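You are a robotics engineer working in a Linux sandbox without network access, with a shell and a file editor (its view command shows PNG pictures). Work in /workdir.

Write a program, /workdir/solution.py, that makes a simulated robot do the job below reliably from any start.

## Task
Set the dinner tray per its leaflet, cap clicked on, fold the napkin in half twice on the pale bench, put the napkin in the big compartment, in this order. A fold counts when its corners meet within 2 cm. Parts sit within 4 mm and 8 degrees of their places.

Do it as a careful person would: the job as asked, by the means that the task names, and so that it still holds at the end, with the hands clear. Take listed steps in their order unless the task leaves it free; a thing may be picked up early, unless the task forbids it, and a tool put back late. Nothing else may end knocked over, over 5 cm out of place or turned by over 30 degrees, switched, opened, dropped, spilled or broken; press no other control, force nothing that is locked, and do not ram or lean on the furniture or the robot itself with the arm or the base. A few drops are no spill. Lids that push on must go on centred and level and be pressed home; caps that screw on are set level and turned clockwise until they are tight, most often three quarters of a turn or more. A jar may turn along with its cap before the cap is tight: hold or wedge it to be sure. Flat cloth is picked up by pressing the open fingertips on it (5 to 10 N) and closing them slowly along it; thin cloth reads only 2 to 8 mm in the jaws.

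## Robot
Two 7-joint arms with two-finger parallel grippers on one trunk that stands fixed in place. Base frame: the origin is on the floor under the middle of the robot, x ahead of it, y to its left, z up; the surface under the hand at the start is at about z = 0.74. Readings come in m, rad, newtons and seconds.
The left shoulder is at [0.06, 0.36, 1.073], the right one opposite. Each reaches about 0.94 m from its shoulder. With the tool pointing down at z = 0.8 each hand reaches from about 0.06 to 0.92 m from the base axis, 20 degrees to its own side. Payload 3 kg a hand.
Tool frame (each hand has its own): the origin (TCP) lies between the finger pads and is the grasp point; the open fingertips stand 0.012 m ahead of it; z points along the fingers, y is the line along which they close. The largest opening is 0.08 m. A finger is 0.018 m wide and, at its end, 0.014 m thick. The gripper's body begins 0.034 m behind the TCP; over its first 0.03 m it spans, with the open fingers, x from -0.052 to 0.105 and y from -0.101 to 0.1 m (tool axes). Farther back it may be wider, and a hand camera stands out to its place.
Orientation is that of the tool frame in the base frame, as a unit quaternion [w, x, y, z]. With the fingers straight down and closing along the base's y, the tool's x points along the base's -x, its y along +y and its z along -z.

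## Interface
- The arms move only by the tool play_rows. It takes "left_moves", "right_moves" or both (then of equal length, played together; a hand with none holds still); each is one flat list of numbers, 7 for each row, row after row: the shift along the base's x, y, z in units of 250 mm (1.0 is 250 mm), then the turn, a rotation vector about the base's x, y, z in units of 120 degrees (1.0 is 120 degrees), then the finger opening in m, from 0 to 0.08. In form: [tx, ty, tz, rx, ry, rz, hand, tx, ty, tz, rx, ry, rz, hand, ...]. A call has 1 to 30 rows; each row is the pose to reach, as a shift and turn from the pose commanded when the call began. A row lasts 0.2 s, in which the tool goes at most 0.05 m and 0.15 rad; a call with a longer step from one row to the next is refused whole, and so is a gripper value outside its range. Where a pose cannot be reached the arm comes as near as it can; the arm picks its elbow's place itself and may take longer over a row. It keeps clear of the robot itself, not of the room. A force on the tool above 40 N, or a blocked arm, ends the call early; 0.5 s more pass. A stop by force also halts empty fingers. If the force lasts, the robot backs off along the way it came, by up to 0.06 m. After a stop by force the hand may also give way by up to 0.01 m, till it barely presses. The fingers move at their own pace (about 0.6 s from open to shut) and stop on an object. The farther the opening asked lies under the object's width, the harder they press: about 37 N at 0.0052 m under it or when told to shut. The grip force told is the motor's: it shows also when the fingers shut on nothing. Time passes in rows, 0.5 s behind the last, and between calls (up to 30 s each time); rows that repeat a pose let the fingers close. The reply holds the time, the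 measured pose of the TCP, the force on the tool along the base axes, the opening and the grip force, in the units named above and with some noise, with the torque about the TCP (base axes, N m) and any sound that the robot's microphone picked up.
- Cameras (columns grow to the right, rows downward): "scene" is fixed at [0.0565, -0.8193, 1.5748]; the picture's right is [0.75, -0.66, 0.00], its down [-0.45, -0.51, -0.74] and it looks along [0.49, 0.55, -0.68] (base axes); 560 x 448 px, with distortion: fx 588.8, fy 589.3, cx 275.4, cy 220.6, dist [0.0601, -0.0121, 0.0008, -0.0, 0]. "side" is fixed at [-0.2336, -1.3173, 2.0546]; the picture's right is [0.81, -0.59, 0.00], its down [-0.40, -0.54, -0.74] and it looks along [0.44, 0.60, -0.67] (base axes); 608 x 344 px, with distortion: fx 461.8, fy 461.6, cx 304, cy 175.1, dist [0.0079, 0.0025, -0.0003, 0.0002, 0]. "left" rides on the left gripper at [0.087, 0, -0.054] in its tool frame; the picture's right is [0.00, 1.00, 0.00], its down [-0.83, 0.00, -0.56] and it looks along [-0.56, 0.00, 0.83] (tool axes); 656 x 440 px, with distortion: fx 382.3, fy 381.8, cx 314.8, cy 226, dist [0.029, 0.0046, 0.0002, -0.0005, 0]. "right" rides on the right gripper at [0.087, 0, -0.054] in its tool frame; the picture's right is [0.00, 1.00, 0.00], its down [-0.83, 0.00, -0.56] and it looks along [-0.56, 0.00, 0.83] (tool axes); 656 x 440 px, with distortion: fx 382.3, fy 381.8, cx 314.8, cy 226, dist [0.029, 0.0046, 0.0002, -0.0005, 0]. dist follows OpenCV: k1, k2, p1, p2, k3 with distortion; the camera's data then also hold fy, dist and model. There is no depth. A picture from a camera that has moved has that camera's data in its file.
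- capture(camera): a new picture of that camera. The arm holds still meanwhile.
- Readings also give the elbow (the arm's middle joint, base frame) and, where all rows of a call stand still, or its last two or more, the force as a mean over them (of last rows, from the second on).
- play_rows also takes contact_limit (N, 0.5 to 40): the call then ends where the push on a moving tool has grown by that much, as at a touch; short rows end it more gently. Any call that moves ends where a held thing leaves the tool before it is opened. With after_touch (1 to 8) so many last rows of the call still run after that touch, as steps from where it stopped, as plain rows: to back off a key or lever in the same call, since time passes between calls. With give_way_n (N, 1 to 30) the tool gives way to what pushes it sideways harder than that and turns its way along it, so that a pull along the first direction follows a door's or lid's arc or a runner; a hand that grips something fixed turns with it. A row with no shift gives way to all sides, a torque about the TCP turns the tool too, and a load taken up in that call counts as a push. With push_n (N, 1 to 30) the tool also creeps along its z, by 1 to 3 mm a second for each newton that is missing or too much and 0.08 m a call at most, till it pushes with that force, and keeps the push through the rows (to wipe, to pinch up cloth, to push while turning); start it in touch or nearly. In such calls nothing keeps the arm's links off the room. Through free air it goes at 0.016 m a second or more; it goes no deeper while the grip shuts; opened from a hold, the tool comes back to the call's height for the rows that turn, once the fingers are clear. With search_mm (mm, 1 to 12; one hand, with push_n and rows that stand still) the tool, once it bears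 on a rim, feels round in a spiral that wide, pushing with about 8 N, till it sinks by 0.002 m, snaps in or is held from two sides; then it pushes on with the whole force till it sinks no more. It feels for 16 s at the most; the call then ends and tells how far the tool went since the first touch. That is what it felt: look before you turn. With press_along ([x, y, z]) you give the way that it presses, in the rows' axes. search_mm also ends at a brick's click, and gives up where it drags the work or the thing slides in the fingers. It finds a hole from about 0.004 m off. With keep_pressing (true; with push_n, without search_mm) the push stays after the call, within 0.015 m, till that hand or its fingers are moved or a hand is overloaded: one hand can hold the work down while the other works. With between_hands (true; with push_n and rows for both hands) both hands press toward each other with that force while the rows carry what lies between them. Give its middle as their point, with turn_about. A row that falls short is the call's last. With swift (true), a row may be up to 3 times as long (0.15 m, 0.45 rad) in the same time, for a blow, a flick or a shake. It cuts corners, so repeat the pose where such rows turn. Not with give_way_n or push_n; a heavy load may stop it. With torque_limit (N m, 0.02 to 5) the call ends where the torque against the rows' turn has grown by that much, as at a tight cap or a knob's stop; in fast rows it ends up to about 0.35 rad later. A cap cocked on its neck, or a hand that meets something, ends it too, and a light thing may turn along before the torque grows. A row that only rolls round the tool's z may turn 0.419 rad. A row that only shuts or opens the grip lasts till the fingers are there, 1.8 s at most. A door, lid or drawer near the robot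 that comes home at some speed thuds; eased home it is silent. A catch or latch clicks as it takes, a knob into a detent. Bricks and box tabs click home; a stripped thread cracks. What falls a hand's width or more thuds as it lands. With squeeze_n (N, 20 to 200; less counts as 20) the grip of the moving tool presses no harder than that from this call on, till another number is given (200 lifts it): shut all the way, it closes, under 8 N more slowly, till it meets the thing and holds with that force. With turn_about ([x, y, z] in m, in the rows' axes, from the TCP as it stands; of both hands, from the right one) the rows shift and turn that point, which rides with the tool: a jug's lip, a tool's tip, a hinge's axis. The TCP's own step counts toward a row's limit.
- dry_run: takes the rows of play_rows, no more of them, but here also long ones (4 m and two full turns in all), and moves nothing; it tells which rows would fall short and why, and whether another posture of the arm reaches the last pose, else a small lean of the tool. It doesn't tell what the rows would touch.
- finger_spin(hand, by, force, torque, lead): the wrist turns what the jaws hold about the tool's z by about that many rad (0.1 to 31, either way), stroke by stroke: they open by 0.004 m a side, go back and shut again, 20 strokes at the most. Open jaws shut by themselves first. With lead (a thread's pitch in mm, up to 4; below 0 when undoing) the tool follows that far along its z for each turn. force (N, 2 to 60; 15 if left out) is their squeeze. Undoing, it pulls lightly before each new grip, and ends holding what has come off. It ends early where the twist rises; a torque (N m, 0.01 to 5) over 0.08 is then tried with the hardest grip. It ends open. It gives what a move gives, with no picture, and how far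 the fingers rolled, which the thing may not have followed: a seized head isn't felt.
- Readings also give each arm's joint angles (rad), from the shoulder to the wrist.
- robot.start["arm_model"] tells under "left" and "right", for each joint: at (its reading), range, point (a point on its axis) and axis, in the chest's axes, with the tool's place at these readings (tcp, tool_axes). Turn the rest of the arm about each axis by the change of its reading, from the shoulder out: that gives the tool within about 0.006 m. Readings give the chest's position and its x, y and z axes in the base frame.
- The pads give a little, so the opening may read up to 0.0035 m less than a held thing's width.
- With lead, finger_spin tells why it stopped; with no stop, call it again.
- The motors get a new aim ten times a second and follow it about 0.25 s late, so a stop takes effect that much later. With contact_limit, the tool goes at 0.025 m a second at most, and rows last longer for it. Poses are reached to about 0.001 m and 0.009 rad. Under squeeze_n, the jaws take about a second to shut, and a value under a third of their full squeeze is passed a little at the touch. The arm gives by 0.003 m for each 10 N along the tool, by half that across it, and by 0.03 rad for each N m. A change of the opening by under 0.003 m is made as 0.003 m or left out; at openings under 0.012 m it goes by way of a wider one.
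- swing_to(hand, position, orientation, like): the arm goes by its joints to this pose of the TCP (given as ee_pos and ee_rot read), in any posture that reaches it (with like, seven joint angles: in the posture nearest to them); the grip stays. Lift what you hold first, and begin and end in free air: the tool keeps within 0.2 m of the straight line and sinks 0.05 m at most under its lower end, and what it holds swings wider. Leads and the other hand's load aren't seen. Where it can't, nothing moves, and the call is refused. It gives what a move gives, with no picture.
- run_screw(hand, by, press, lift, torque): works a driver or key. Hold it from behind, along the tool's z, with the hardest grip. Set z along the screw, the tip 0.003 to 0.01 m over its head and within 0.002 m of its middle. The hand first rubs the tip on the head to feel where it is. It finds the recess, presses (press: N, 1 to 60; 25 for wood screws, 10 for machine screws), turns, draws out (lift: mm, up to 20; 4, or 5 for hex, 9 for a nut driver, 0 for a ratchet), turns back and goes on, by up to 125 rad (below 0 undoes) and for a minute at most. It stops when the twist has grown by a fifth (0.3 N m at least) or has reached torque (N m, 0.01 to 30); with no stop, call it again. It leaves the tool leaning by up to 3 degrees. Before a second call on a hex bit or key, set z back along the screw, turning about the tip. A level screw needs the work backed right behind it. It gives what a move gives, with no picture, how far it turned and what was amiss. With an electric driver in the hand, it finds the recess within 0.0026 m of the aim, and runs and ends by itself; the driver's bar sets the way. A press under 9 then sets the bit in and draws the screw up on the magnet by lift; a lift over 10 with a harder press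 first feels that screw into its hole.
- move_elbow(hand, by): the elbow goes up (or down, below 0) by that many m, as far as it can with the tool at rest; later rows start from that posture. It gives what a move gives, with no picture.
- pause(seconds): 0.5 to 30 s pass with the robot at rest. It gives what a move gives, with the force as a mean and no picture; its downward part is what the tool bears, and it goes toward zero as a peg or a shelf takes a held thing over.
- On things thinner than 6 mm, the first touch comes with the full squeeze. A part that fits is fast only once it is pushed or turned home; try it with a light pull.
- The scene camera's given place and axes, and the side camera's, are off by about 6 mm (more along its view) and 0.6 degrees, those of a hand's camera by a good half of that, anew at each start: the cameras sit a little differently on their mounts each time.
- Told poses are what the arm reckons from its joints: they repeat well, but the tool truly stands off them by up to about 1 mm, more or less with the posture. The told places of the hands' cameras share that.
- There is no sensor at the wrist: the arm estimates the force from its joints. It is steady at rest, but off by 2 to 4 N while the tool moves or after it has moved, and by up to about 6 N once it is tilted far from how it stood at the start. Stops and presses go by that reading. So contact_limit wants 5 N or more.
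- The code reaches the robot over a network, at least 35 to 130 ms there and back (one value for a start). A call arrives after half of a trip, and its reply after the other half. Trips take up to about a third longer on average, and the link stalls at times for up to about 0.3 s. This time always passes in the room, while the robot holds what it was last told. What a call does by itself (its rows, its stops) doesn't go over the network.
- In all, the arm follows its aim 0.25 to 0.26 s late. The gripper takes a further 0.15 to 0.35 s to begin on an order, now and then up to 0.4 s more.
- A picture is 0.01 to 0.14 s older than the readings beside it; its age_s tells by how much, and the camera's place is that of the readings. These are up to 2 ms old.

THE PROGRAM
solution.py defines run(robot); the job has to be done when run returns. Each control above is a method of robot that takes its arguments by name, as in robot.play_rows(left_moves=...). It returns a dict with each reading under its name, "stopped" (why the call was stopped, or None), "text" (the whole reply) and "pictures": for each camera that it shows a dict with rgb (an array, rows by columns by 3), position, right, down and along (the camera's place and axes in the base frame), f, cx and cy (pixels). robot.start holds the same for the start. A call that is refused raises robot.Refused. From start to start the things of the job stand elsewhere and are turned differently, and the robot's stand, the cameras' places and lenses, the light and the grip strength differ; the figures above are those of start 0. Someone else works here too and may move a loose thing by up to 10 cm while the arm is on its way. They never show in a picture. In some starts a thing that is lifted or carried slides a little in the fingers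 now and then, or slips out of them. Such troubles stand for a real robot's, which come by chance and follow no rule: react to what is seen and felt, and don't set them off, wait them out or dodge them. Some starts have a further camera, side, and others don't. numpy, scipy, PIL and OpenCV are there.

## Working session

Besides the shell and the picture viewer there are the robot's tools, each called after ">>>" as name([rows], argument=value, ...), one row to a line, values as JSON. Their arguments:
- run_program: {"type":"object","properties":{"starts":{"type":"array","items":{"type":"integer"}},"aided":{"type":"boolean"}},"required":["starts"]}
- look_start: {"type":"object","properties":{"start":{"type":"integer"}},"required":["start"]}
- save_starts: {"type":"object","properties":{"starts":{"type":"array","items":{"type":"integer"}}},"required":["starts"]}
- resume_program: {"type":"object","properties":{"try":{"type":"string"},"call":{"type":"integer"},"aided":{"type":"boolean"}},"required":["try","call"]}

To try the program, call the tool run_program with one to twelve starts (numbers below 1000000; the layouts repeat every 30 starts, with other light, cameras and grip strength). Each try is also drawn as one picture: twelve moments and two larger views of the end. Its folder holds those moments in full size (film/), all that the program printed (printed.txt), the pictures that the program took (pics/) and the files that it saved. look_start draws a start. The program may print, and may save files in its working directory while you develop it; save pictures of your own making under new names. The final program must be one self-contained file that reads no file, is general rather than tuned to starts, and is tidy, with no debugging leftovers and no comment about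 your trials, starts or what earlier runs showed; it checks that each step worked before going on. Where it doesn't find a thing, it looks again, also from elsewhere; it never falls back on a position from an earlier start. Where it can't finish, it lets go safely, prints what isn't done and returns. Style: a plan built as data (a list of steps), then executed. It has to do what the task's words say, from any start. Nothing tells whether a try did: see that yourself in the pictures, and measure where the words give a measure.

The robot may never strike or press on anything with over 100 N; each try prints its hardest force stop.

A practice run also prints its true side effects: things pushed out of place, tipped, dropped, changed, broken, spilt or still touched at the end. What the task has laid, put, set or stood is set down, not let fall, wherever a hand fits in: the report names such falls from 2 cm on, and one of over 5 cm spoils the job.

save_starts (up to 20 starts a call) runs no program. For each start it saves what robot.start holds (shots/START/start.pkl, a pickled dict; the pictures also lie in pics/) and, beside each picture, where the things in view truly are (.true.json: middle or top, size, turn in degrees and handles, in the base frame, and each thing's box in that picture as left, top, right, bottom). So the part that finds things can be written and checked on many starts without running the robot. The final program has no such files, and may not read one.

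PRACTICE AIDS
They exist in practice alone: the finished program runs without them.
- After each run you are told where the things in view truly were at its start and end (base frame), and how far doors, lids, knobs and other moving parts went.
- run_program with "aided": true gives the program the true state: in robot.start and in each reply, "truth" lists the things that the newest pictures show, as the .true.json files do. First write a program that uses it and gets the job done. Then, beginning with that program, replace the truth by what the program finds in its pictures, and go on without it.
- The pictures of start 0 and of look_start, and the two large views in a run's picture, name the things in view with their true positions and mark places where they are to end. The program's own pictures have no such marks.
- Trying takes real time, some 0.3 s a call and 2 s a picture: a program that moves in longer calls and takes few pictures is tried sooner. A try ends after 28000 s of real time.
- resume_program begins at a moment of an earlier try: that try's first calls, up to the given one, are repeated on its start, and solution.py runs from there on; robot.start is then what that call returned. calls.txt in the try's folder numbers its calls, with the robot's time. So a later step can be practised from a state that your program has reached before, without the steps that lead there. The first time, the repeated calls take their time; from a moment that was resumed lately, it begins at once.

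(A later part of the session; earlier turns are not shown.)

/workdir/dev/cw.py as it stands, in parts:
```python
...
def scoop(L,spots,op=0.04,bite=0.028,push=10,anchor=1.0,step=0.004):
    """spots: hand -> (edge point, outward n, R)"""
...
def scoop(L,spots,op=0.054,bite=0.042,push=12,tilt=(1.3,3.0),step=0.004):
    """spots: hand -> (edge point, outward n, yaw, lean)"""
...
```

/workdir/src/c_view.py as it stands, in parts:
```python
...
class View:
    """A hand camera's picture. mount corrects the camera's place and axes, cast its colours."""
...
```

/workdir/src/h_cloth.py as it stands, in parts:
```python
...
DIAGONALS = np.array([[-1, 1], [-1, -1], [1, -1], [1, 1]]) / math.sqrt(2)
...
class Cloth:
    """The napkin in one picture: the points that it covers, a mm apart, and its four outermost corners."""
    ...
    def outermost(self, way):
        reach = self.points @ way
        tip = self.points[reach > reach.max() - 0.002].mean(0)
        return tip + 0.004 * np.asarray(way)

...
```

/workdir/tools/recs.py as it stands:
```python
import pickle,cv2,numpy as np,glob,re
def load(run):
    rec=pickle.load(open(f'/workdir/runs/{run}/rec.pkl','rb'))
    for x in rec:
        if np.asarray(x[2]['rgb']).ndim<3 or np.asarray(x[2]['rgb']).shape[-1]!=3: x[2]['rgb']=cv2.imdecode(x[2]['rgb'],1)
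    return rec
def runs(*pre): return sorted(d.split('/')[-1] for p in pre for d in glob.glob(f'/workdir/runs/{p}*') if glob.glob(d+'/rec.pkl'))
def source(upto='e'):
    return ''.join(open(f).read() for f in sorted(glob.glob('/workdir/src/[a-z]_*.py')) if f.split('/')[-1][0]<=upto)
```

View /workdir/view/out.png

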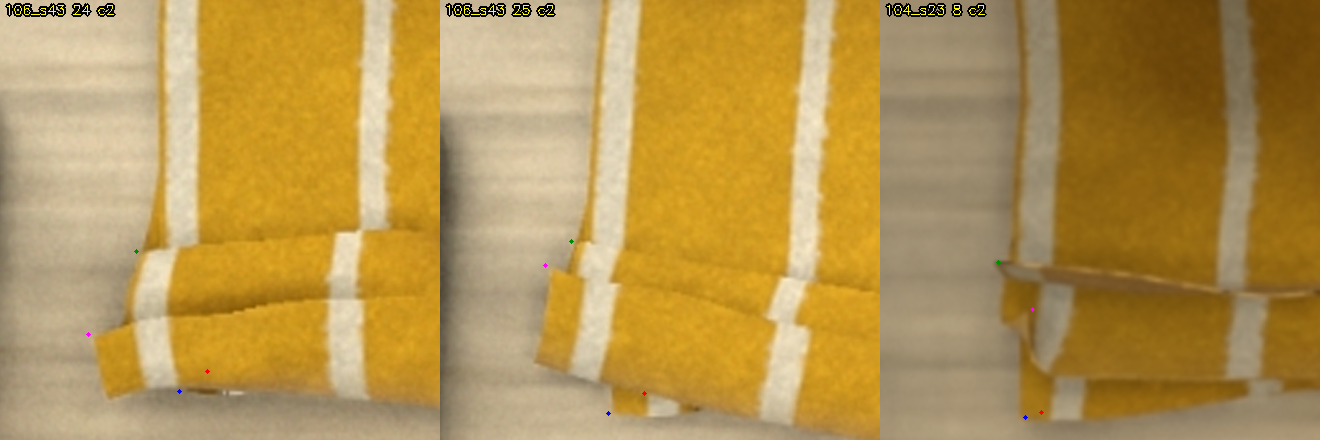

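```bash
cd /workdir
sed -n '/STEP spread/,/check_spread/p' runs/106_start50/log.txt | head -24 | cut -c1-200; sed -n '36,46p' runs/106_start50/calls.txt; cat dev/dbg.py | head -50; for s in 42 54; do awk '/STEP.*fold_twice/,/STEP.*press_hem/' runs/106_start$s/log.txt | grep -vE "^(N|LOOK|C g)" | cut -c1-220; done
```

```text
STEP spread the napkin on the bench spread call 21
  #22 play_rows {} rt=5.5 t=39.0 | l[11] [0.7027, 0.2705, 0.9742] F[-0.8, 0.4, -1.0] o=0.0799 g=0.0
  #23 capture {'camera': 'left'} rt=1.4
LOOK 10 see_napkin left
C take_edge True 0.238 [[638, 388], [641, 241], [799, 248], [812, 392]] [147, 158, 145, 174]
N [[663,377,741],[644,237,741],[801,249,741],[784,394,741]] open 0.25 d01 141 d23 146 d03 122 d12 157 d02 188 d13 210
  #24 play_rows {} rt=3.4 t=43.1 | l[12] [0.6587, 0.2528, 0.7672] F[1.0, 1.4, -0.4] o=0.0 g=27.6
  #25 play_rows {} rt=10.1 t=47.2 | l[18] [0.6556, 0.1444, 0.7535] F[-1.2, 2.3, 3.8] o=0.0 g=28.1
  #26 play_rows {} rt=2.7 t=48.4 | l[3] [0.6544, 0.1431, 0.8113] F[0.2, 1.0, -0.8] o=0.0 g=27.9
  #27 play_rows {} rt=3.0 t=51.5 | l[13] [0.4507, 0.4505, 1.0803] F[1.2, -0.3, -1.0] o=0.0796 g=0.0
  #28 play_rows {} rt=1.9 t=53.9 | r[9] [0.6567, 0.1493, 0.843] F[-0.1, 0.1, 2.0] o=0.0799 g=0.1
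  #29 capture {'camera': 'right'} rt=1.6
LOOK 11 take_edge right
C spread True 0.086 [[617, 236], [639, 125], [742, 164], [689, 229]] [114, 110, 84, 73]
N [[652,395,741],[641,128,741],[820,258,741],[784,394,741]] open 0.44 d01 267 d23 141 d03 132 d12 221 d02 217 d13 302
  #30 play_rows {} rt=1.6 t=55.8 | r[5] [0.6562, 0.1469, 0.8408] F[0.9, 0.3, 0.6] o=0.0401 g=0.1
  #31 play_rows {'squeeze_n': 200} rt=1.5 t=57.8 | r[7] [0.6557, 0.1468, 0.777] F[0.1, -0.3, 1.7] o=0.0401 g=0.1
  #32 play_rows {} rt=1.2 t=58.8 | r[2] [0.6558, 0.1471, 0.7588] F[0.2, 0.6, 2.0] o=0.0401 g=0.1
  #33 play_rows {'push_n': 12, 'press_along': [0, 0, -1]} rt=13.7 t=64.3 | r[17] [0.657, 0.1494, 0.7525] F[-2.1, 0.1, 13.1] o=0.002 g=35.9
  #34 play_rows {} rt=3.1 t=65.3 | r[2] [0.6555, 0.1473, 0.7528] F[0.6, 1.1, 0.9] o=0.002 g=35.9
P [('right', 0.002, 35.9)]
  #35 play_rows {} rt=5.4 t=67.1 | r[6] [0.6673, 0.1185, 0.7826] F[0.4, 1.0, 0.7] o=0.002 g=36.0
  #36 play_rows {} rt=8.7 t=69.8 | l[10] [0.6439, 0.3824, 0.9539] F[-0.8, 0.6, -0.7] o=0.0796 g=0.1
  #37 capture {'camera': 'left'} rt=2.0
36 69.8 s play_rows
37 69.8 s capture
38 72.2 s play_rows
39 74.2 s play_rows
40 75.2 s play_rows
41 80.5 s play_rows
42 81.5 s play_rows
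43 85.3 s play_rows
44 89.2 s play_rows
45 94.2 s play_rows
46 95.9 s play_rows
import sys,time,json,os,pickle
sys.path.insert(0,'/workdir/dev'); sys.path.insert(0,'/workdir/tools')
import numpy as np, cv2
from base import *
np.set_printoptions(precision=4,suppress=True,linewidth=200)
class Spy:
    """logs calls"""
    def __init__(s,robot,verbose=True):
        s._r=robot; s.start=robot.start; s.Refused=robot.Refused; s.n=0; s.truth=robot.start.get('truth'); s.verbose=verbose; s.t0=time.time(); s.last=robot.start
    def __getattr__(s,name):
        f=getattr(s._r,name)
        def g(**k):
            t=time.time()
            try: r=f(**k)
            except s.Refused as e:
                print('  REFUSED',name,e); raise
            s.n+=1
            if r.get('truth'): s.truth=r['truth']
            if 'left_ee_pos' in r: s.last=r
            if name=='capture': s.pic=r
            if s.verbose:
                opts={a:b for a,b in k.items() if not a.endswith('_moves')}
                msg=f"  #{s.n} {name} {opts} rt={time.time()-t:.1f}"
                if 'left_ee_pos' in r and name!='capture':
                    msg+=f" t={r['time']}"
                    for h in HANDS:
                        if h+'_moves' in k or name!='play_rows':
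                            msg+=f" | {h[0]}[{len(k.get(h+'_moves',[]))//7}] {r[h+'_ee_pos']} F{r[h+'_contact_force']} o={r[h+'_opening']} g={r[h+'_grasp_force']}"
                    extra=[l for l in r['text'].split('\n') if not l.startswith(('time','left_','right_','chest','left joints','right joints'))]
                    if extra: msg+=' || '+' / '.join(extra).replace('the force on the tool changed by as much as was asked; the commanded pose now lies on the row\'s line, as far along as the tool got','touch').replace('out of reach, approached as far as the arm can','SHORT')
                elif name=='dry_run': msg+=r['text'].replace('\n',' / ')
                print(msg,flush=True)
            return r
        return g
    def thing(s,name):
        for t in s.truth or []:
            if t['name']==name: return t
def topview(v,x0,x1,y0,y1,z,res=0.001):
    X,Y=np.meshgrid(np.arange(x1,x0,-res),np.arange(y1,y0,-res),indexing='ij')
    uv=v.project(np.stack([X,Y,0*X+z],-1)).astype(np.float32)
    return cv2.remap(v.rgb,uv[...,0],uv[...,1],cv2.INTER_LINEAR)
def load_view(path):
    d=json.load(open(path[:-4]+'.json')); d['rgb']=cv2.imread(path)[...,::-1].copy(); return View(d)
D=math.radians
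def start_no(): return int(os.getcwd().split('start')[-1].split('_')[0])
def look_pose(xy,height,yaw=0.0,pitch=D(34),z0=0.74):
    R=down(yaw,pitch)
    along=R.apply([-0.5626,0,0.8267])
    cam=at(xy,z0)-along*height/abs(along[2])
    return cam-R.apply([0.087,0,-0.054]),R
STEP fold it in half again fold_twice call 73
  #74 play_rows {} rt=3.4 t=164.0 | l[17] [0.5515, -0.0219, 0.9316] F[0.3, -0.9, -0.2] o=0.0538 g=0.1 | r[17] [0.5527, -0.3243, 0.9314] F[-0.1, -0.4, 0.5] o=0.0536 g=0.1
  #75 play_rows {} rt=1.2 t=165.5 | l[4] [0.583, -0.1002, 0.8473] F[-0.9, -0.3, -1.0] o=0.0538 g=0.0 | r[4] [0.5822, -0.2425, 0.8462] F[0.4, 0.4, 1.1] o=0.0536 g=0.0
  #76 capture {'camera': 'left'} rt=1.2
C left sees [ 0.5955 -0.0836]
  #77 play_rows {'squeeze_n': 200} rt=1.7 t=167.7 | l[7] [0.5759, -0.1085, 0.7771] F[-1.5, -1.3, 0.3] o=0.0538 g=0.1 | r[7] [0.5893, -0.2378, 0.7776] F[0.7, 0.4, 0.9] o=0.0536 g=0.0
  #78 play_rows {} rt=2.2 t=168.7 | l[2] [0.5756, -0.1081, 0.7676] F[0.5, -2.8, -1.5] o=0.0538 g=0.2 | r[2] [0.5903, -0.2383, 0.7708] F[1.4, -0.5, -0.2] o=0.0536 g=0.1 || stops so far: 1, the hardest at 40 N / stopped in
fold it in half again: stopped in row 2 (right hand): the force on the tool passed its limit at 40 N (the readings are from after the stop); the commanded pose is now the measured one
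  #79 play_rows {} rt=2.9 t=169.7 | l[2] [0.5751, -0.1078, 0.8073] F[0.4, -2.4, -1.4] o=0.0538 g=0.0 || stops so far: 1, the hardest at 40 N
  #80 play_rows {} rt=1.4 t=170.8 | l[3] [0.5835, -0.1144, 0.89] F[-0.1, -1.9, -1.5] o=0.0538 g=0.0 || stops so far: 1, the hardest at 40 N
  #81 play_rows {} rt=1.2 t=171.8 | r[2] [0.5891, -0.2382, 0.8112] F[0.4, 0.5, 0.3] o=0.0536 g=0.1 || stops so far: 1, the hardest at 40 N
  #82 play_rows {} rt=1.3 t=173.2 | r[2] [0.5992, -0.2355, 0.8899] F[0.7, 0.8, 0.3] o=0.0536 g=0.1 || stops so far: 1, the hardest at 40 N
STEP fold it in half again check_fold_twice call 82
  #83 play_rows {} rt=3.6 t=177.7 | l[16] [0.4507, 0.4496, 1.0798] F[-1.7, -1.6, -0.8] o=0.0797 g=0.0 || stops so far: 1, the hardest at 40 N
  #84 play_rows {} rt=3.7 t=181.6 | r[17] [0.5099, -0.1681, 0.9269] F[2.1, 0.6, 1.0] o=0.0795 g=0.0 || stops so far: 1, the hardest at 40 N
  #85 capture {'camera': 'right'} rt=1.1
C overlook False 0.431 [[310, -89], [309, -250], [606, -248], [591, -89]] [160, 297, 159, 282]
  #86 play_rows {} rt=2.1 t=183.7 | r[6] [0.528, -0.1694, 1.076] F[0.8, 0.3, 0.6] o=0.0795 g=0.0 || stops so far: 1, the hardest at 40 N
  #87 capture {'camera': 'right'} rt=1.1
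C overlook True 0.441 [[297, -89], [297, -248], [602, -246], [589, -89]] [158, 305, 157, 292]
STEP fold it in half again fold_twice call 87
  #88 play_rows {} rt=3.0 t=188.2 | l[17] [0.5493, -0.0214, 0.9319] F[0.3, -1.0, -0.9] o=0.0538 g=0.0 | r[17] [0.5516, -0.3236, 0.9319] F[0.0, -1.0, 1.4] o=0.0536 g=0.1 || stops so far: 1, the hardest at 40 N
  #89 play_rows {} rt=2.5 t=190.3 | l[4] [0.5799, -0.0996, 0.8468] F[0.7, -0.8, -2.2] o=0.0538 g=0.0 | r[4] [0.5813, -0.2419, 0.8466] F[0.9, 0.4, 1.0] o=0.0536 g=0.0 || stops so far: 1, the hardest at 40 N
  #90 capture {'camera': 'left'} rt=1.1
C left sees [ 0.5948 -0.0881]
  #91 play_rows {'squeeze_n': 200} rt=2.0 t=192.9 | l[7] [0.5752, -0.1081, 0.7775] F[0.2, -1.0, 0.8] o=0.0538 g=0.1 | r[7] [0.5876, -0.2373, 0.7768] F[-0.7, -0.2, 1.3] o=0.0536 g=0.1 || stops so far: 1, the hardest at 40
  #92 play_rows {} rt=2.6 t=193.9 | l[2] [0.5746, -0.1073, 0.758] F[0.1, -2.7, 1.0] o=0.0538 g=0.0 | r[2] [0.5871, -0.238, 0.7581] F[-1.8, -0.1, 5.0] o=0.0536 g=0.1 || stops so far: 1, the hardest at 40 N
  #93 play_rows {'push_n': 18, 'press_along': [0, 0, -1]} rt=18.4 t=198.4 | l[20] [0.5551, -0.1109, 0.7536] F[5.8, 0.2, 17.3] o=0.0094 g=36.6 | r[20] [0.5669, -0.2377, 0.755] F[5.3, 0.1, 17.4] o=0.0067 g=4.7 || stops so 
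  #94 play_rows {} rt=4.6 t=199.4 | l[2] [0.551, -0.1097, 0.7536] F[3.1, -2.2, 6.1] o=0.009 g=35.7 | r[2] [0.563, -0.2372, 0.7554] F[1.8, -0.4, 4.1] o=0.0066 g=3.8 || stops so far: 1, the hardest at 40 N
P [('left', 0.009, 35.7), ('right', 0.0066, 3.8)]
  #95 play_rows {} rt=7.7 t=201.1 | l[6] [0.5153, -0.1056, 0.8073] F[1.0, -3.8, -2.6] o=0.008 g=32.4 | r[6] [0.515, -0.2361, 0.8104] F[0.9, 3.0, 0.0] o=0.0029 g=37.0 || stops so far: 1, the hardest at 40 N
  #96 capture {'camera': 'left'} rt=1.4
C left sees [ 0.5849 -0.1294]
  #97 play_rows {} rt=6.1 t=202.8 | l[4] [0.542, -0.1094, 0.7774] F[-1.4, -2.3, -0.3] o=0.008 g=32.5 | r[4] [0.5553, -0.2374, 0.7773] F[0.7, 0.5, 1.8] o=0.0029 g=36.3 || stops so far: 1, the hardest at 40 N
  #98 play_rows {} rt=10.8 t=206.2 | l[14] [0.5736, -0.1084, 0.8095] F[0.1, -0.8, -1.5] o=0.0542 g=0.1 | r[14] [0.5866, -0.2378, 0.809] F[0.1, 0.4, 0.1] o=0.0538 g=0.1 || stops so far: 1, the hardest at 40 N
fold it in half again: a layer of the napkin stayed on the bench
  #99 play_rows {} rt=1.0 t=207.2 | l[2] [0.574, -0.1088, 0.8497] F[0.1, -1.5, -2.7] o=0.0542 g=0.0 || stops so far: 1, the hardest at 40 N
  #100 play_rows {} rt=0.8 t=208.1 | l[2] [0.5816, -0.1151, 0.8899] F[-1.0, -1.0, -0.1] o=0.0542 g=0.0 || stops so far: 1, the hardest at 40 N
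  #101 play_rows {} rt=1.2 t=209.5 | r[2] [0.5867, -0.2375, 0.8491] F[1.5, 0.2, 0.1] o=0.0538 g=0.1 || stops so far: 1, the hardest at 40 N
  #102 play_rows {} rt=1.7 t=210.8 | r[2] [0.5966, -0.2359, 0.8895] F[-0.1, -0.1, 0.5] o=0.0538 g=0.1 || stops so far: 1, the hardest at 40 N
STEP fold it in half again check_fold_twice call 102
  #103 play_rows {} rt=3.4 t=215.3 | l[16] [0.4513, 0.4508, 1.08] F[-2.3, -1.3, -0.2] o=0.08 g=0.1 || stops so far: 1, the hardest at 40 N
  #104 play_rows {} rt=3.9 t=219.2 | r[17] [0.5104, -0.1679, 0.927] F[1.8, 0.0, 0.1] o=0.0798 g=0.1 || stops so far: 1, the hardest at 40 N
  #105 capture {'camera': 'right'} rt=1.1
C overlook False 0.432 [[312, -77], [310, -238], [591, -255], [607, -95]] [161, 282, 161, 296]
  #106 play_rows {} rt=1.4 t=221.4 | r[6] [0.5293, -0.166, 1.0767] F[1.4, 0.1, 0.7] o=0.0798 g=0.1 || stops so far: 1, the hardest at 40 N
  #107 capture {'camera': 'right'} rt=1.4
C overlook True 0.446 [[298, -78], [296, -235], [588, -253], [606, -97]] [158, 292, 157, 308]
STEP fold it in half again fold_twice call 107
  #108 play_rows {} rt=3.2 t=226.4 | l[17] [0.5602, -0.0273, 0.9316] F[-0.2, -1.2, -0.8] o=0.0541 g=0.1 | r[17] [0.5426, -0.3303, 0.9309] F[1.0, 0.8, 0.8] o=0.0538 g=0.1 || stops so far: 1, the hardest at 40 N
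  #109 play_rows {} rt=1.7 t=228.5 | l[4] [0.5863, -0.1076, 0.847] F[0.5, -1.0, -0.7] o=0.0541 g=0.0 | r[4] [0.5773, -0.2485, 0.8468] F[-0.2, -0.2, 1.0] o=0.0538 g=0.0 || stops so far: 1, the hardest at 40 N
  #110 capture {'camera': 'left'} rt=1.1
C left sees [ 0.6084 -0.0967]
  #111 play_rows {'squeeze_n': 200} rt=2.4 t=231.4 | l[7] [0.5896, -0.1146, 0.7771] F[0.4, -0.4, 0.5] o=0.0541 g=0.1 | r[7] [0.5741, -0.243, 0.7764] F[1.2, -0.1, 0.5] o=0.0538 g=0.0 || stops so far: 1, the hardest at 40 
  #112 play_rows {} rt=1.6 t=232.4 | l[2] [0.5895, -0.1151, 0.7586] F[-2.6, -0.7, 3.7] o=0.0541 g=0.0 | r[2] [0.5739, -0.2434, 0.7584] F[1.1, 0.9, 1.0] o=0.0538 g=0.0 || stops so far: 1, the hardest at 40 N
  #113 play_rows {'push_n': 18, 'press_along': [0, 0, -1]} rt=16.8 t=237.0 | l[20] [0.5696, -0.1147, 0.7536] F[4.1, -1.1, 18.4] o=0.0086 g=16.4 | r[20] [0.5542, -0.243, 0.755] F[6.8, 1.3, 16.3] o=0.0062 g=7.2 || stops so
  #114 play_rows {} rt=4.7 t=237.9 | l[2] [0.5655, -0.1139, 0.7536] F[0.9, -1.2, 6.1] o=0.007 g=10.5 | r[2] [0.549, -0.2426, 0.755] F[2.2, 1.3, 3.1] o=0.0061 g=6.1 || stops so far: 1, the hardest at 40 N
P [('left', 0.007, 10.5), ('right', 0.0061, 6.1)]
  #115 play_rows {} rt=9.0 t=239.8 | l[6] [0.5158, -0.1089, 0.8088] F[-0.3, -0.1, -0.7] o=0.0053 g=4.2 | r[6] [0.5162, -0.2421, 0.8111] F[1.6, 0.7, 0.6] o=0.0058 g=5.6 || stops so far: 1, the hardest at 40 N
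  #116 capture {'camera': 'left'} rt=1.4
C left sees [ 0.5465 -0.1486]
  #117 play_rows {} rt=20.1 t=244.6 | l[20] [0.5003, -0.1113, 0.8467] F[0.8, -0.8, 0.7] o=0.0053 g=4.2 | r[20] [0.5012, -0.243, 0.8463] F[1.8, 0.9, 1.5] o=0.0058 g=5.8 || stops so far: 1, the hardest at 40 N
  #118 capture {'camera': 'left'} rt=1.4
C left sees [ 0.4278 -0.0858]
  #119 play_rows {} rt=10.3 t=247.1 | l[8] [0.4804, -0.0923, 0.7737] F[0.8, -0.4, 0.3] o=0.0053 g=3.9 | r[8] [0.4796, -0.2241, 0.7779] F[-0.2, 0.6, 0.5] o=0.0058 g=5.7 || stops so far: 1, the hardest at 40 N
  #120 play_rows {} rt=6.4 t=248.8 | l[6] [0.4796, -0.0929, 0.7728] F[0.3, -0.8, -0.5] o=0.0403 g=0.0 | r[6] [0.4802, -0.225, 0.7772] F[0.1, 0.8, 0.6] o=0.0398 g=0.0 || stops so far: 1, the hardest at 40 N
  #121 play_rows {} rt=11.3 t=251.8 | l[12] [0.4163, -0.0926, 0.7589] F[1.5, -0.9, 0.7] o=0.0403 g=0.2 | r[12] [0.4159, -0.2248, 0.763] F[1.5, 0.4, 1.0] o=0.0398 g=0.1 || stops so far: 1, the hardest at 40 N
  #122 play_rows {} rt=4.9 t=253.8 | l[7] [0.4384, -0.0924, 0.8414] F[-0.3, -0.8, -0.9] o=0.0502 g=0.1 | r[7] [0.4381, -0.224, 0.8456] F[-0.1, 0.3, 0.3] o=0.0498 g=0.1 || stops so far: 1, the hardest at 40 N
STEP fold it in half again check_fold_twice call 122
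  #123 play_rows {} rt=3.0 t=257.3 | l[15] [0.4492, 0.4502, 1.0796] F[-0.3, -1.0, 0.3] o=0.08 g=0.0 || stops so far: 1, the hardest at 40 N
  #124 play_rows {} rt=3.4 t=261.3 | r[17] [0.5682, -0.1663, 0.9261] F[1.3, -0.5, 0.4] o=0.0798 g=0.0 || stops so far: 1, the hardest at 40 N
  #125 capture {'camera': 'right'} rt=1.2
C overlook True 0.267 [[422, -63], [391, -220], [563, -251], [582, -84]] [160, 175, 168, 161]
STEP press the fold flat press_hem call 125
STEP fold it in half again fold_twice call 73
  #74 play_rows {} rt=3.1 t=178.3 | l[17] [0.6028, -0.0358, 0.9325] F[1.3, -1.1, 0.6] o=0.054 g=0.0 | r[17] [0.6045, -0.3394, 0.9313] F[1.2, -0.2, -1.4] o=0.054 g=0.0
  #75 play_rows {} rt=1.3 t=179.9 | l[4] [0.6331, -0.1149, 0.8458] F[1.1, -1.9, -1.1] o=0.054 g=0.1 | r[4] [0.6343, -0.2568, 0.8462] F[-2.1, -1.9, -1.4] o=0.054 g=0.0
  #76 capture {'camera': 'left'} rt=1.2
C left sees [ 0.6365 -0.0978]
  #77 play_rows {'squeeze_n': 200} rt=1.7 t=182.4 | l[7] [0.6261, -0.1238, 0.7779] F[2.5, -2.4, -0.2] o=0.054 g=0.1 | r[7] [0.6409, -0.2529, 0.7774] F[-0.7, 0.9, 0.6] o=0.054 g=0.0
  #78 play_rows {} rt=1.9 t=183.4 | l[2] [0.6268, -0.1226, 0.758] F[1.8, -1.2, -1.1] o=0.054 g=0.0 | r[2] [0.6411, -0.2529, 0.7575] F[-1.5, 0.4, -2.0] o=0.054 g=0.0
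  #79 play_rows {'push_n': 18, 'press_along': [0, 0, -1]} rt=20.8 t=188.5 | l[20] [0.6059, -0.1258, 0.7537] F[4.3, -1.3, 16.6] o=0.0102 g=43.6 | r[20] [0.6203, -0.2529, 0.7557] F[4.5, 1.2, 18.4] o=0.0034 g=44.8
  #80 play_rows {} rt=4.0 t=189.6 | l[2] [0.6029, -0.1252, 0.7534] F[3.0, -0.9, 4.4] o=0.0102 g=43.9 | r[2] [0.6168, -0.2519, 0.7557] F[2.0, -0.1, 2.1] o=0.0029 g=44.0
P [('left', 0.0102, 43.9), ('right', 0.0029, 44.0)]
  #81 play_rows {} rt=7.6 t=191.4 | l[6] [0.5669, -0.1215, 0.8068] F[3.0, -3.2, -1.2] o=0.0104 g=44.0 | r[6] [0.5686, -0.2517, 0.8096] F[1.0, 2.1, -0.4] o=0.0029 g=44.1
  #82 capture {'camera': 'left'} rt=1.6
C left sees [ 0.6358 -0.141 ]
  #83 play_rows {} rt=6.3 t=193.2 | l[4] [0.5953, -0.1242, 0.7781] F[1.2, -2.1, -0.4] o=0.0104 g=43.9 | r[4] [0.6085, -0.2523, 0.7769] F[-1.8, 1.6, -1.0] o=0.0029 g=44.6
  #84 play_rows {} rt=9.3 t=196.8 | l[14] [0.6252, -0.1233, 0.8092] F[1.9, -1.5, -1.2] o=0.0543 g=0.1 | r[14] [0.6404, -0.2528, 0.8092] F[-1.6, 0.2, -1.2] o=0.0542 g=0.0
fold it in half again: a layer of the napkin stayed on the bench
  #85 play_rows {} rt=0.9 t=197.8 | l[2] [0.625, -0.1229, 0.8484] F[0.1, 0.2, -1.5] o=0.0543 g=0.1
  #86 play_rows {} rt=1.0 t=198.9 | l[2] [0.6336, -0.1297, 0.8905] F[-0.9, -2.4, -1.9] o=0.0543 g=0.1
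  #87 play_rows {} rt=0.9 t=199.9 | r[2] [0.6401, -0.2528, 0.8491] F[-0.6, 0.5, -2.7] o=0.0542 g=0.0
  #88 play_rows {} rt=1.1 t=200.9 | r[2] [0.65, -0.2516, 0.8904] F[-1.9, -0.6, -3.2] o=0.0542 g=0.1
STEP fold it in half again check_fold_twice call 88
  #89 play_rows {} rt=2.9 t=204.8 | l[16] [0.4491, 0.4499, 1.08] F[1.6, -1.8, -0.1] o=0.0799 g=0.1
  #90 play_rows {} rt=4.9 t=208.9 | r[17] [0.5505, -0.1826, 0.9269] F[0.7, -0.3, -1.5] o=0.0799 g=0.0
  #91 capture {'camera': 'right'} rt=1.5
C overlook False 0.435 [[354, -103], [354, -266], [644, -260], [642, -102]] [162, 290, 158, 288]
  #92 play_rows {} rt=2.0 t=211.3 | r[6] [0.5725, -0.1827, 1.0771] F[-1.4, -1.0, -1.2] o=0.0799 g=0.1
  #93 capture {'camera': 'right'} rt=1.2
C overlook True 0.455 [[332, -106], [335, -264], [640, -258], [641, -102]] [158, 304, 155, 308]
STEP fold it in half again fold_twice call 93
  #94 play_rows {} rt=3.4 t=215.9 | l[17] [0.5928, -0.0338, 0.9319] F[2.1, -2.0, -1.2] o=0.054 g=0.1 | r[17] [0.5972, -0.337, 0.9306] F[-0.8, -0.6, -1.6] o=0.054 g=0.1
  #95 play_rows {} rt=2.2 t=217.4 | l[4] [0.6241, -0.1127, 0.8464] F[1.6, 2.0, -0.3] o=0.054 g=0.1 | r[4] [0.6269, -0.2546, 0.8462] F[0.3, -0.1, -1.1] o=0.054 g=0.0
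  #96 capture {'camera': 'left'} rt=1.2
C left sees [ 0.6368 -0.1006]
  #97 play_rows {'squeeze_n': 200} rt=1.9 t=220.2 | l[7] [0.6263, -0.1209, 0.7771] F[3.1, -2.8, 1.7] o=0.054 g=0.0 | r[7] [0.625, -0.2507, 0.7771] F[-1.2, 0.8, -0.9] o=0.054 g=0.2
  #98 play_rows {} rt=1.7 t=221.4 | l[2] [0.6264, -0.1207, 0.7582] F[2.0, -1.5, 0.9] o=0.054 g=0.0 | r[2] [0.6247, -0.2502, 0.7576] F[-1.0, -0.7, 0.0] o=0.054 g=0.0
  #99 play_rows {'push_n': 18, 'press_along': [0, 0, -1]} rt=18.9 t=226.7 | l[20] [0.6054, -0.1238, 0.7536] F[6.1, 1.1, 18.1] o=0.0098 g=43.8 | r[20] [0.6047, -0.2517, 0.7557] F[3.8, 2.3, 18.7] o=0.0029 g=43.8
  #100 play_rows {} rt=3.6 t=227.7 | l[2] [0.6032, -0.1233, 0.7537] F[3.4, -1.8, 8.7] o=0.0097 g=43.2 | r[2] [0.601, -0.2513, 0.7556] F[1.7, 1.0, 2.1] o=0.0027 g=43.5
P [('left', 0.0097, 43.2), ('right', 0.0027, 43.5)]
  #101 play_rows {} rt=4.9 t=228.7 | l[6] [0.5961, -0.1218, 0.7604] F[1.2, -1.9, -0.7] o=0.0092 g=42.3 | r[6] [0.5909, -0.2511, 0.7736] F[1.0, 0.5, -2.9] o=0.0025 g=44.2 || left hand SHORT: row 2 (row 2: the arm would me
fold it in half again: the left arm fell short
  #102 play_rows {'contact_limit': 6} rt=2.5 t=229.6 | l[1] [0.5963, -0.1219, 0.7561] F[2.1, -1.9, 0.8] o=0.0092 g=41.9
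  #103 play_rows {} rt=3.4 t=230.8 | l[1] [0.5963, -0.1218, 0.7561] F[2.4, -1.4, 0.6] o=0.0213 g=0.0
  #104 play_rows {'contact_limit': 6} rt=5.9 t=232.7 | r[4] [0.5914, -0.2512, 0.7566] F[-0.1, 0.7, -0.4] o=0.0025 g=43.7 || stopped in row 4 (right hand): touch
  #105 play_rows {} rt=4.0 t=233.9 | r[1] [0.5914, -0.2512, 0.7566] F[0.1, 0.8, -0.7] o=0.0146 g=0.1
  #106 play_rows {} rt=3.6 t=234.9 | l[2] [0.5958, -0.1214, 0.7956] F[0.9, -0.4, -2.5] o=0.0213 g=0.1
  #107 play_rows {} rt=2.6 t=235.8 | l[3] [0.5973, -0.1227, 0.8116] F[0.4, -1.4, -2.2] o=0.0213 g=0.1 || left hand SHORT: row 1 (row 1: the arm would meet the other arm; short by 0.016 m and 0.0 rad)
  #108 play_rows {} rt=5.0 t=237.5 | r[2] [0.5906, -0.2513, 0.7958] F[-0.9, 1.1, -1.2] o=0.0146 g=0.0
  #109 play_rows {} rt=0.9 t=238.7 | r[3] [0.6006, -0.2493, 0.8911] F[-0.8, -0.9, -2.8] o=0.0146 g=0.1
STEP fold it in half again check_fold_twice call 109
  #110 play_rows {} rt=3.4 t=242.7 | l[17] [0.4493, 0.4501, 1.08] F[0.9, -1.8, 1.2] o=0.0799 g=0.1
  #111 play_rows {} rt=4.6 t=246.8 | r[17] [0.5504, -0.1826, 0.9265] F[-0.7, -0.8, -2.0] o=0.0799 g=0.1
  #112 capture {'camera': 'right'} rt=1.2
C overlook False 0.405 [[356, -105], [355, -269], [625, -264], [628, -107]] [163, 270, 157, 272]
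  #113 play_rows {} rt=2.0 t=249.0 | r[6] [0.5656, -0.1864, 1.0771] F[0.2, 0.3, -2.2] o=0.0799 g=0.1
  #114 capture {'camera': 'right'} rt=1.2
C overlook True 0.419 [[336, -109], [342, -266], [620, -261], [627, -108]] [158, 278, 154, 291]
STEP fold it in half again fold_twice call 114
  #115 play_rows {} rt=4.2 t=253.6 | l[17] [0.5772, -0.0383, 0.9325] F[1.7, -0.3, -1.0] o=0.0539 g=0.1 | r[17] [0.5805, -0.3408, 0.9308] F[-2.0, -0.1, -2.5] o=0.054 g=0.1
  #116 play_rows {} rt=1.4 t=255.1 | l[4] [0.6083, -0.1163, 0.8462] F[-0.1, -0.9, -1.7] o=0.0539 g=0.0 | r[4] [0.6093, -0.2581, 0.8466] F[-0.9, 0.9, -3.3] o=0.054 g=0.1
  #117 capture {'camera': 'left'} rt=1.4
C left sees [ 0.6227 -0.1065]
  #118 play_rows {'squeeze_n': 200} rt=2.0 t=257.6 | l[7] [0.6129, -0.1251, 0.7775] F[1.5, -2.3, -1.2] o=0.0539 g=0.1 | r[7] [0.606, -0.2544, 0.7768] F[-1.6, -0.2, 1.0] o=0.054 g=0.1
  #119 play_rows {} rt=2.7 t=258.7 | l[2] [0.6137, -0.1243, 0.7578] F[0.3, 0.4, 0.2] o=0.0539 g=0.0 | r[2] [0.6055, -0.2551, 0.7576] F[-2.0, 0.6, -0.4] o=0.054 g=0.0
  #120 play_rows {'push_n': 18, 'press_along': [0, 0, -1]} rt=15.7 t=263.4 | l[20] [0.5921, -0.1273, 0.7536] F[6.9, -2.0, 19.1] o=0.0073 g=16.7 | r[20] [0.5861, -0.2545, 0.7556] F[3.1, 1.7, 19.3] o=0.0022 g=44.1
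  #121 play_rows {} rt=3.9 t=264.4 | l[2] [0.589, -0.1264, 0.7538] F[4.0, -3.0, 6.6] o=0.0064 g=13.6 | r[2] [0.582, -0.2548, 0.7555] F[2.3, 0.1, 3.1] o=0.0022 g=43.5
P [('left', 0.0064, 13.6), ('right', 0.0022, 43.5)]
  #122 play_rows {} rt=10.5 t=266.2 | l[6] [0.5433, -0.1226, 0.8069] F[1.5, 0.2, -0.9] o=0.0032 g=43.3 | r[6] [0.5432, -0.254, 0.8094] F[-0.8, 1.3, -2.6] o=0.0022 g=44.1
  #123 capture {'camera': 'left'} rt=1.7
C left sees [ 0.5736 -0.1742]
  #124 play_rows {} rt=23.6 t=271.4 | l[20] [0.5284, -0.123, 0.8469] F[0.8, 0.5, 0.3] o=0.0032 g=44.1 | r[20] [0.5287, -0.254, 0.8462] F[0.8, -0.5, -0.3] o=0.0022 g=43.4
  #125 capture {'camera': 'left'} rt=2.6
C left sees [ 0.4579 -0.1298]
  #126 play_rows {} rt=11.7 t=274.0 | l[8] [0.5178, -0.1396, 0.7733] F[1.3, -0.5, -0.9] o=0.0032 g=43.7 | r[8] [0.518, -0.2711, 0.7781] F[-1.0, 1.0, 0.7] o=0.0022 g=44.1
  #127 play_rows {} rt=6.4 t=275.8 | l[6] [0.5174, -0.1403, 0.7734] F[3.7, -0.7, -0.4] o=0.0402 g=0.0 | r[6] [0.5177, -0.2708, 0.7772] F[0.9, 1.3, -1.7] o=0.0403 g=0.0
  #128 play_rows {} rt=10.5 t=278.8 | l[12] [0.4536, -0.1395, 0.7589] F[2.1, -0.9, -0.1] o=0.0402 g=0.0 | r[12] [0.4533, -0.2702, 0.7625] F[-0.3, 0.2, -0.5] o=0.0403 g=0.1
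  #129 play_rows {} rt=4.9 t=280.9 | l[7] [0.4758, -0.1403, 0.8417] F[2.1, -1.8, -1.3] o=0.0503 g=0.2 | r[7] [0.4756, -0.271, 0.8465] F[-2.0, 2.0, -1.9] o=0.0503 g=0.0
STEP fold it in half again check_fold_twice call 129
  #130 play_rows {} rt=2.7 t=284.9 | l[17] [0.4494, 0.4506, 1.0796] F[0.4, -1.0, -1.8] o=0.0799 g=0.1
  #131 play_rows {} rt=3.5 t=288.9 | r[17] [0.6061, -0.212, 0.9261] F[-1.5, -0.6, -0.1] o=0.0799 g=0.0
  #132 capture {'camera': 'right'} rt=1.5
C overlook True 0.247 [[466, -116], [427, -274], [604, -285], [606, -120]] [163, 178, 165, 140]
STEP press the fold flat press_hem call 132
```

```bash
cd /workdir && grep -E "^  #4[3-7] " runs/106_start50/log.txt | sed 's/F\[[^]]*\]//g' | cut -c1-420
```

```text
  #43 play_rows {} rt=13.0 t=85.3 | l[16] [0.5725, 0.2104, 1.082]  o=0.0017 g=33.0 | r[16] [0.5826, -0.046, 1.0821]  o=0.002 g=35.8
  #44 play_rows {} rt=13.4 t=89.2 | l[16] [0.732, -0.0307, 1.0726]  o=0.002 g=33.5 | r[16] [0.7499, -0.2855, 1.072]  o=0.002 g=36.6 || left hand SHORT: row 16 (row 16: the arm is stretched; short by 0.017 m and 0.0 rad)
  #45 play_rows {'contact_limit': 6} rt=17.2 t=94.2 | l[22] [0.7313, -0.0316, 0.9648]  o=0.002 g=33.4
  #46 play_rows {'contact_limit': 6} rt=5.5 t=95.9 | l[22] [0.7327, -0.0323, 0.9494]  o=0.002 g=32.9 || stopped in row 5 (left hand): touch
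  #47 play_rows {} rt=4.5 t=97.0 | l[1] [0.7324, -0.03, 0.9486]  o=0.0139 g=0.1
```

```bash
cd /workdir && cat > /tmp/free.py <<'E'
import sys; sys.path.insert(0,'/workdir/tools')
from recs import *
exec(source('z'))
import glob
for d in sorted(glob.glob('/workdir/runs/106_*'))+glob.glob('/workdir/runs/102_start2[235]'):
    R=load(d.split('/')[-1]); L=[i for i,x in enumerate(R) if x[0]=='left_sees']
    if not L: continue
    def V(i): x=R[i]; return View(x[2],x[4]['mount'],x[4]['cast'],x[4][x[1]+'_opening']), np.array([t for t in x[3] if t['name']=='napkin'][0]['own_corners'])
    v,C=V(L[-1]); tipx=R[L[-1]][4]['left_ee_pos'][0]
    c=Cloth(v,lambda p:(p[...,0]>.298)&(p[...,0]<tipx-.028)); tip=c.outermost(DIAGONALS[0]); P=c.points-tip
    ex=np.percentile(c.points[(abs(-P[:,1]-.035)<.012),0],0.5); ey=np.percentile(c.points[(abs(P[:,0]-.035)<.008),1],99.7)
    v0,C0=V(L[-3]); c0=Cloth(v0,lambda p:p[...,0]>.298); e=c0.outermost(DIAGONALS[3])
    print(d[-7:],'z',C[0,2],'old',((tip-C[0,:2])*1000).round(),'new',((np.array([ex,ey])-C[0,:2])*1000).round(),'far err',((e-np.array([max(C0[2:,0]),C0[3,1]]))*1000).round(),'c1-c0',((C[1]-C[0])*1000).round())
E
python3 /tmp/free.py
```

```text
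start32 z 0.749 old [  1. -11.] new [  7. -13.] far err [-1. -5.] c1-c0 [  2. -14.  -8.]
start40 z 0.75 old [-1. -4.] new [ 7. -7.] far err [1. 1.] c1-c0 [  5. -10.  -8.]
start42 z 0.741 old [4. 0.] new [ 8. -4.] far err [1. 2.] c1-c0 [  4. -15.   0.]
start43 z 0.743 old [-4.  4.] new [2. 0.] far err [-0. -0.] c1-c0 [ 4. -7.  0.]
start44 z 0.744 old [-5. -2.] new [ 0. -4.] far err [-2. -0.] c1-c0 [ 8. -6. -3.]
start45 z 0.749 old [-8. -4.] new [ 0. -3.] far err [-4. -2.] c1-c0 [ 2. -4. -7.]
start46 z 0.741 old [1. 5.] new [ 3. -4.] far err [-3.  5.] c1-c0 [  2. -16.   0.]
start47 z 0.741 old [-1.  1.] new [ 3. -7.] far err [ 1. -0.] c1-c0 [  6. -10.   1.]
start48 z 0.741 old [-4.  7.] new [-1. -3.] far err [-1.  7.] c1-c0 [  2. -12.   0.]
start49 z 0.744 old [-2.  3.] new [ 4. -5.] far err [-2.  4.] c1-c0 [  2. -11.  -2.]
start54 z 0.741 old [-4.  3.] new [-1.  2.] far err [-2.  2.] c1-c0 [ 2. -6.  0.]
start25 z 0.741 old [-4.  2.] new [-1. -6.] far err [-2.  1.] c1-c0 [  4. -11.   1.]
start23 z 0.747 old [-9. -3.] new [-4. -5.] far err [-4. -1.] c1-c0 [-1. -4. -4.]
start22 z 0.741 old [1. 4.] new [5. 1.] far err [-1.  5.] c1-c0 [ 2. -6.  0.]
```

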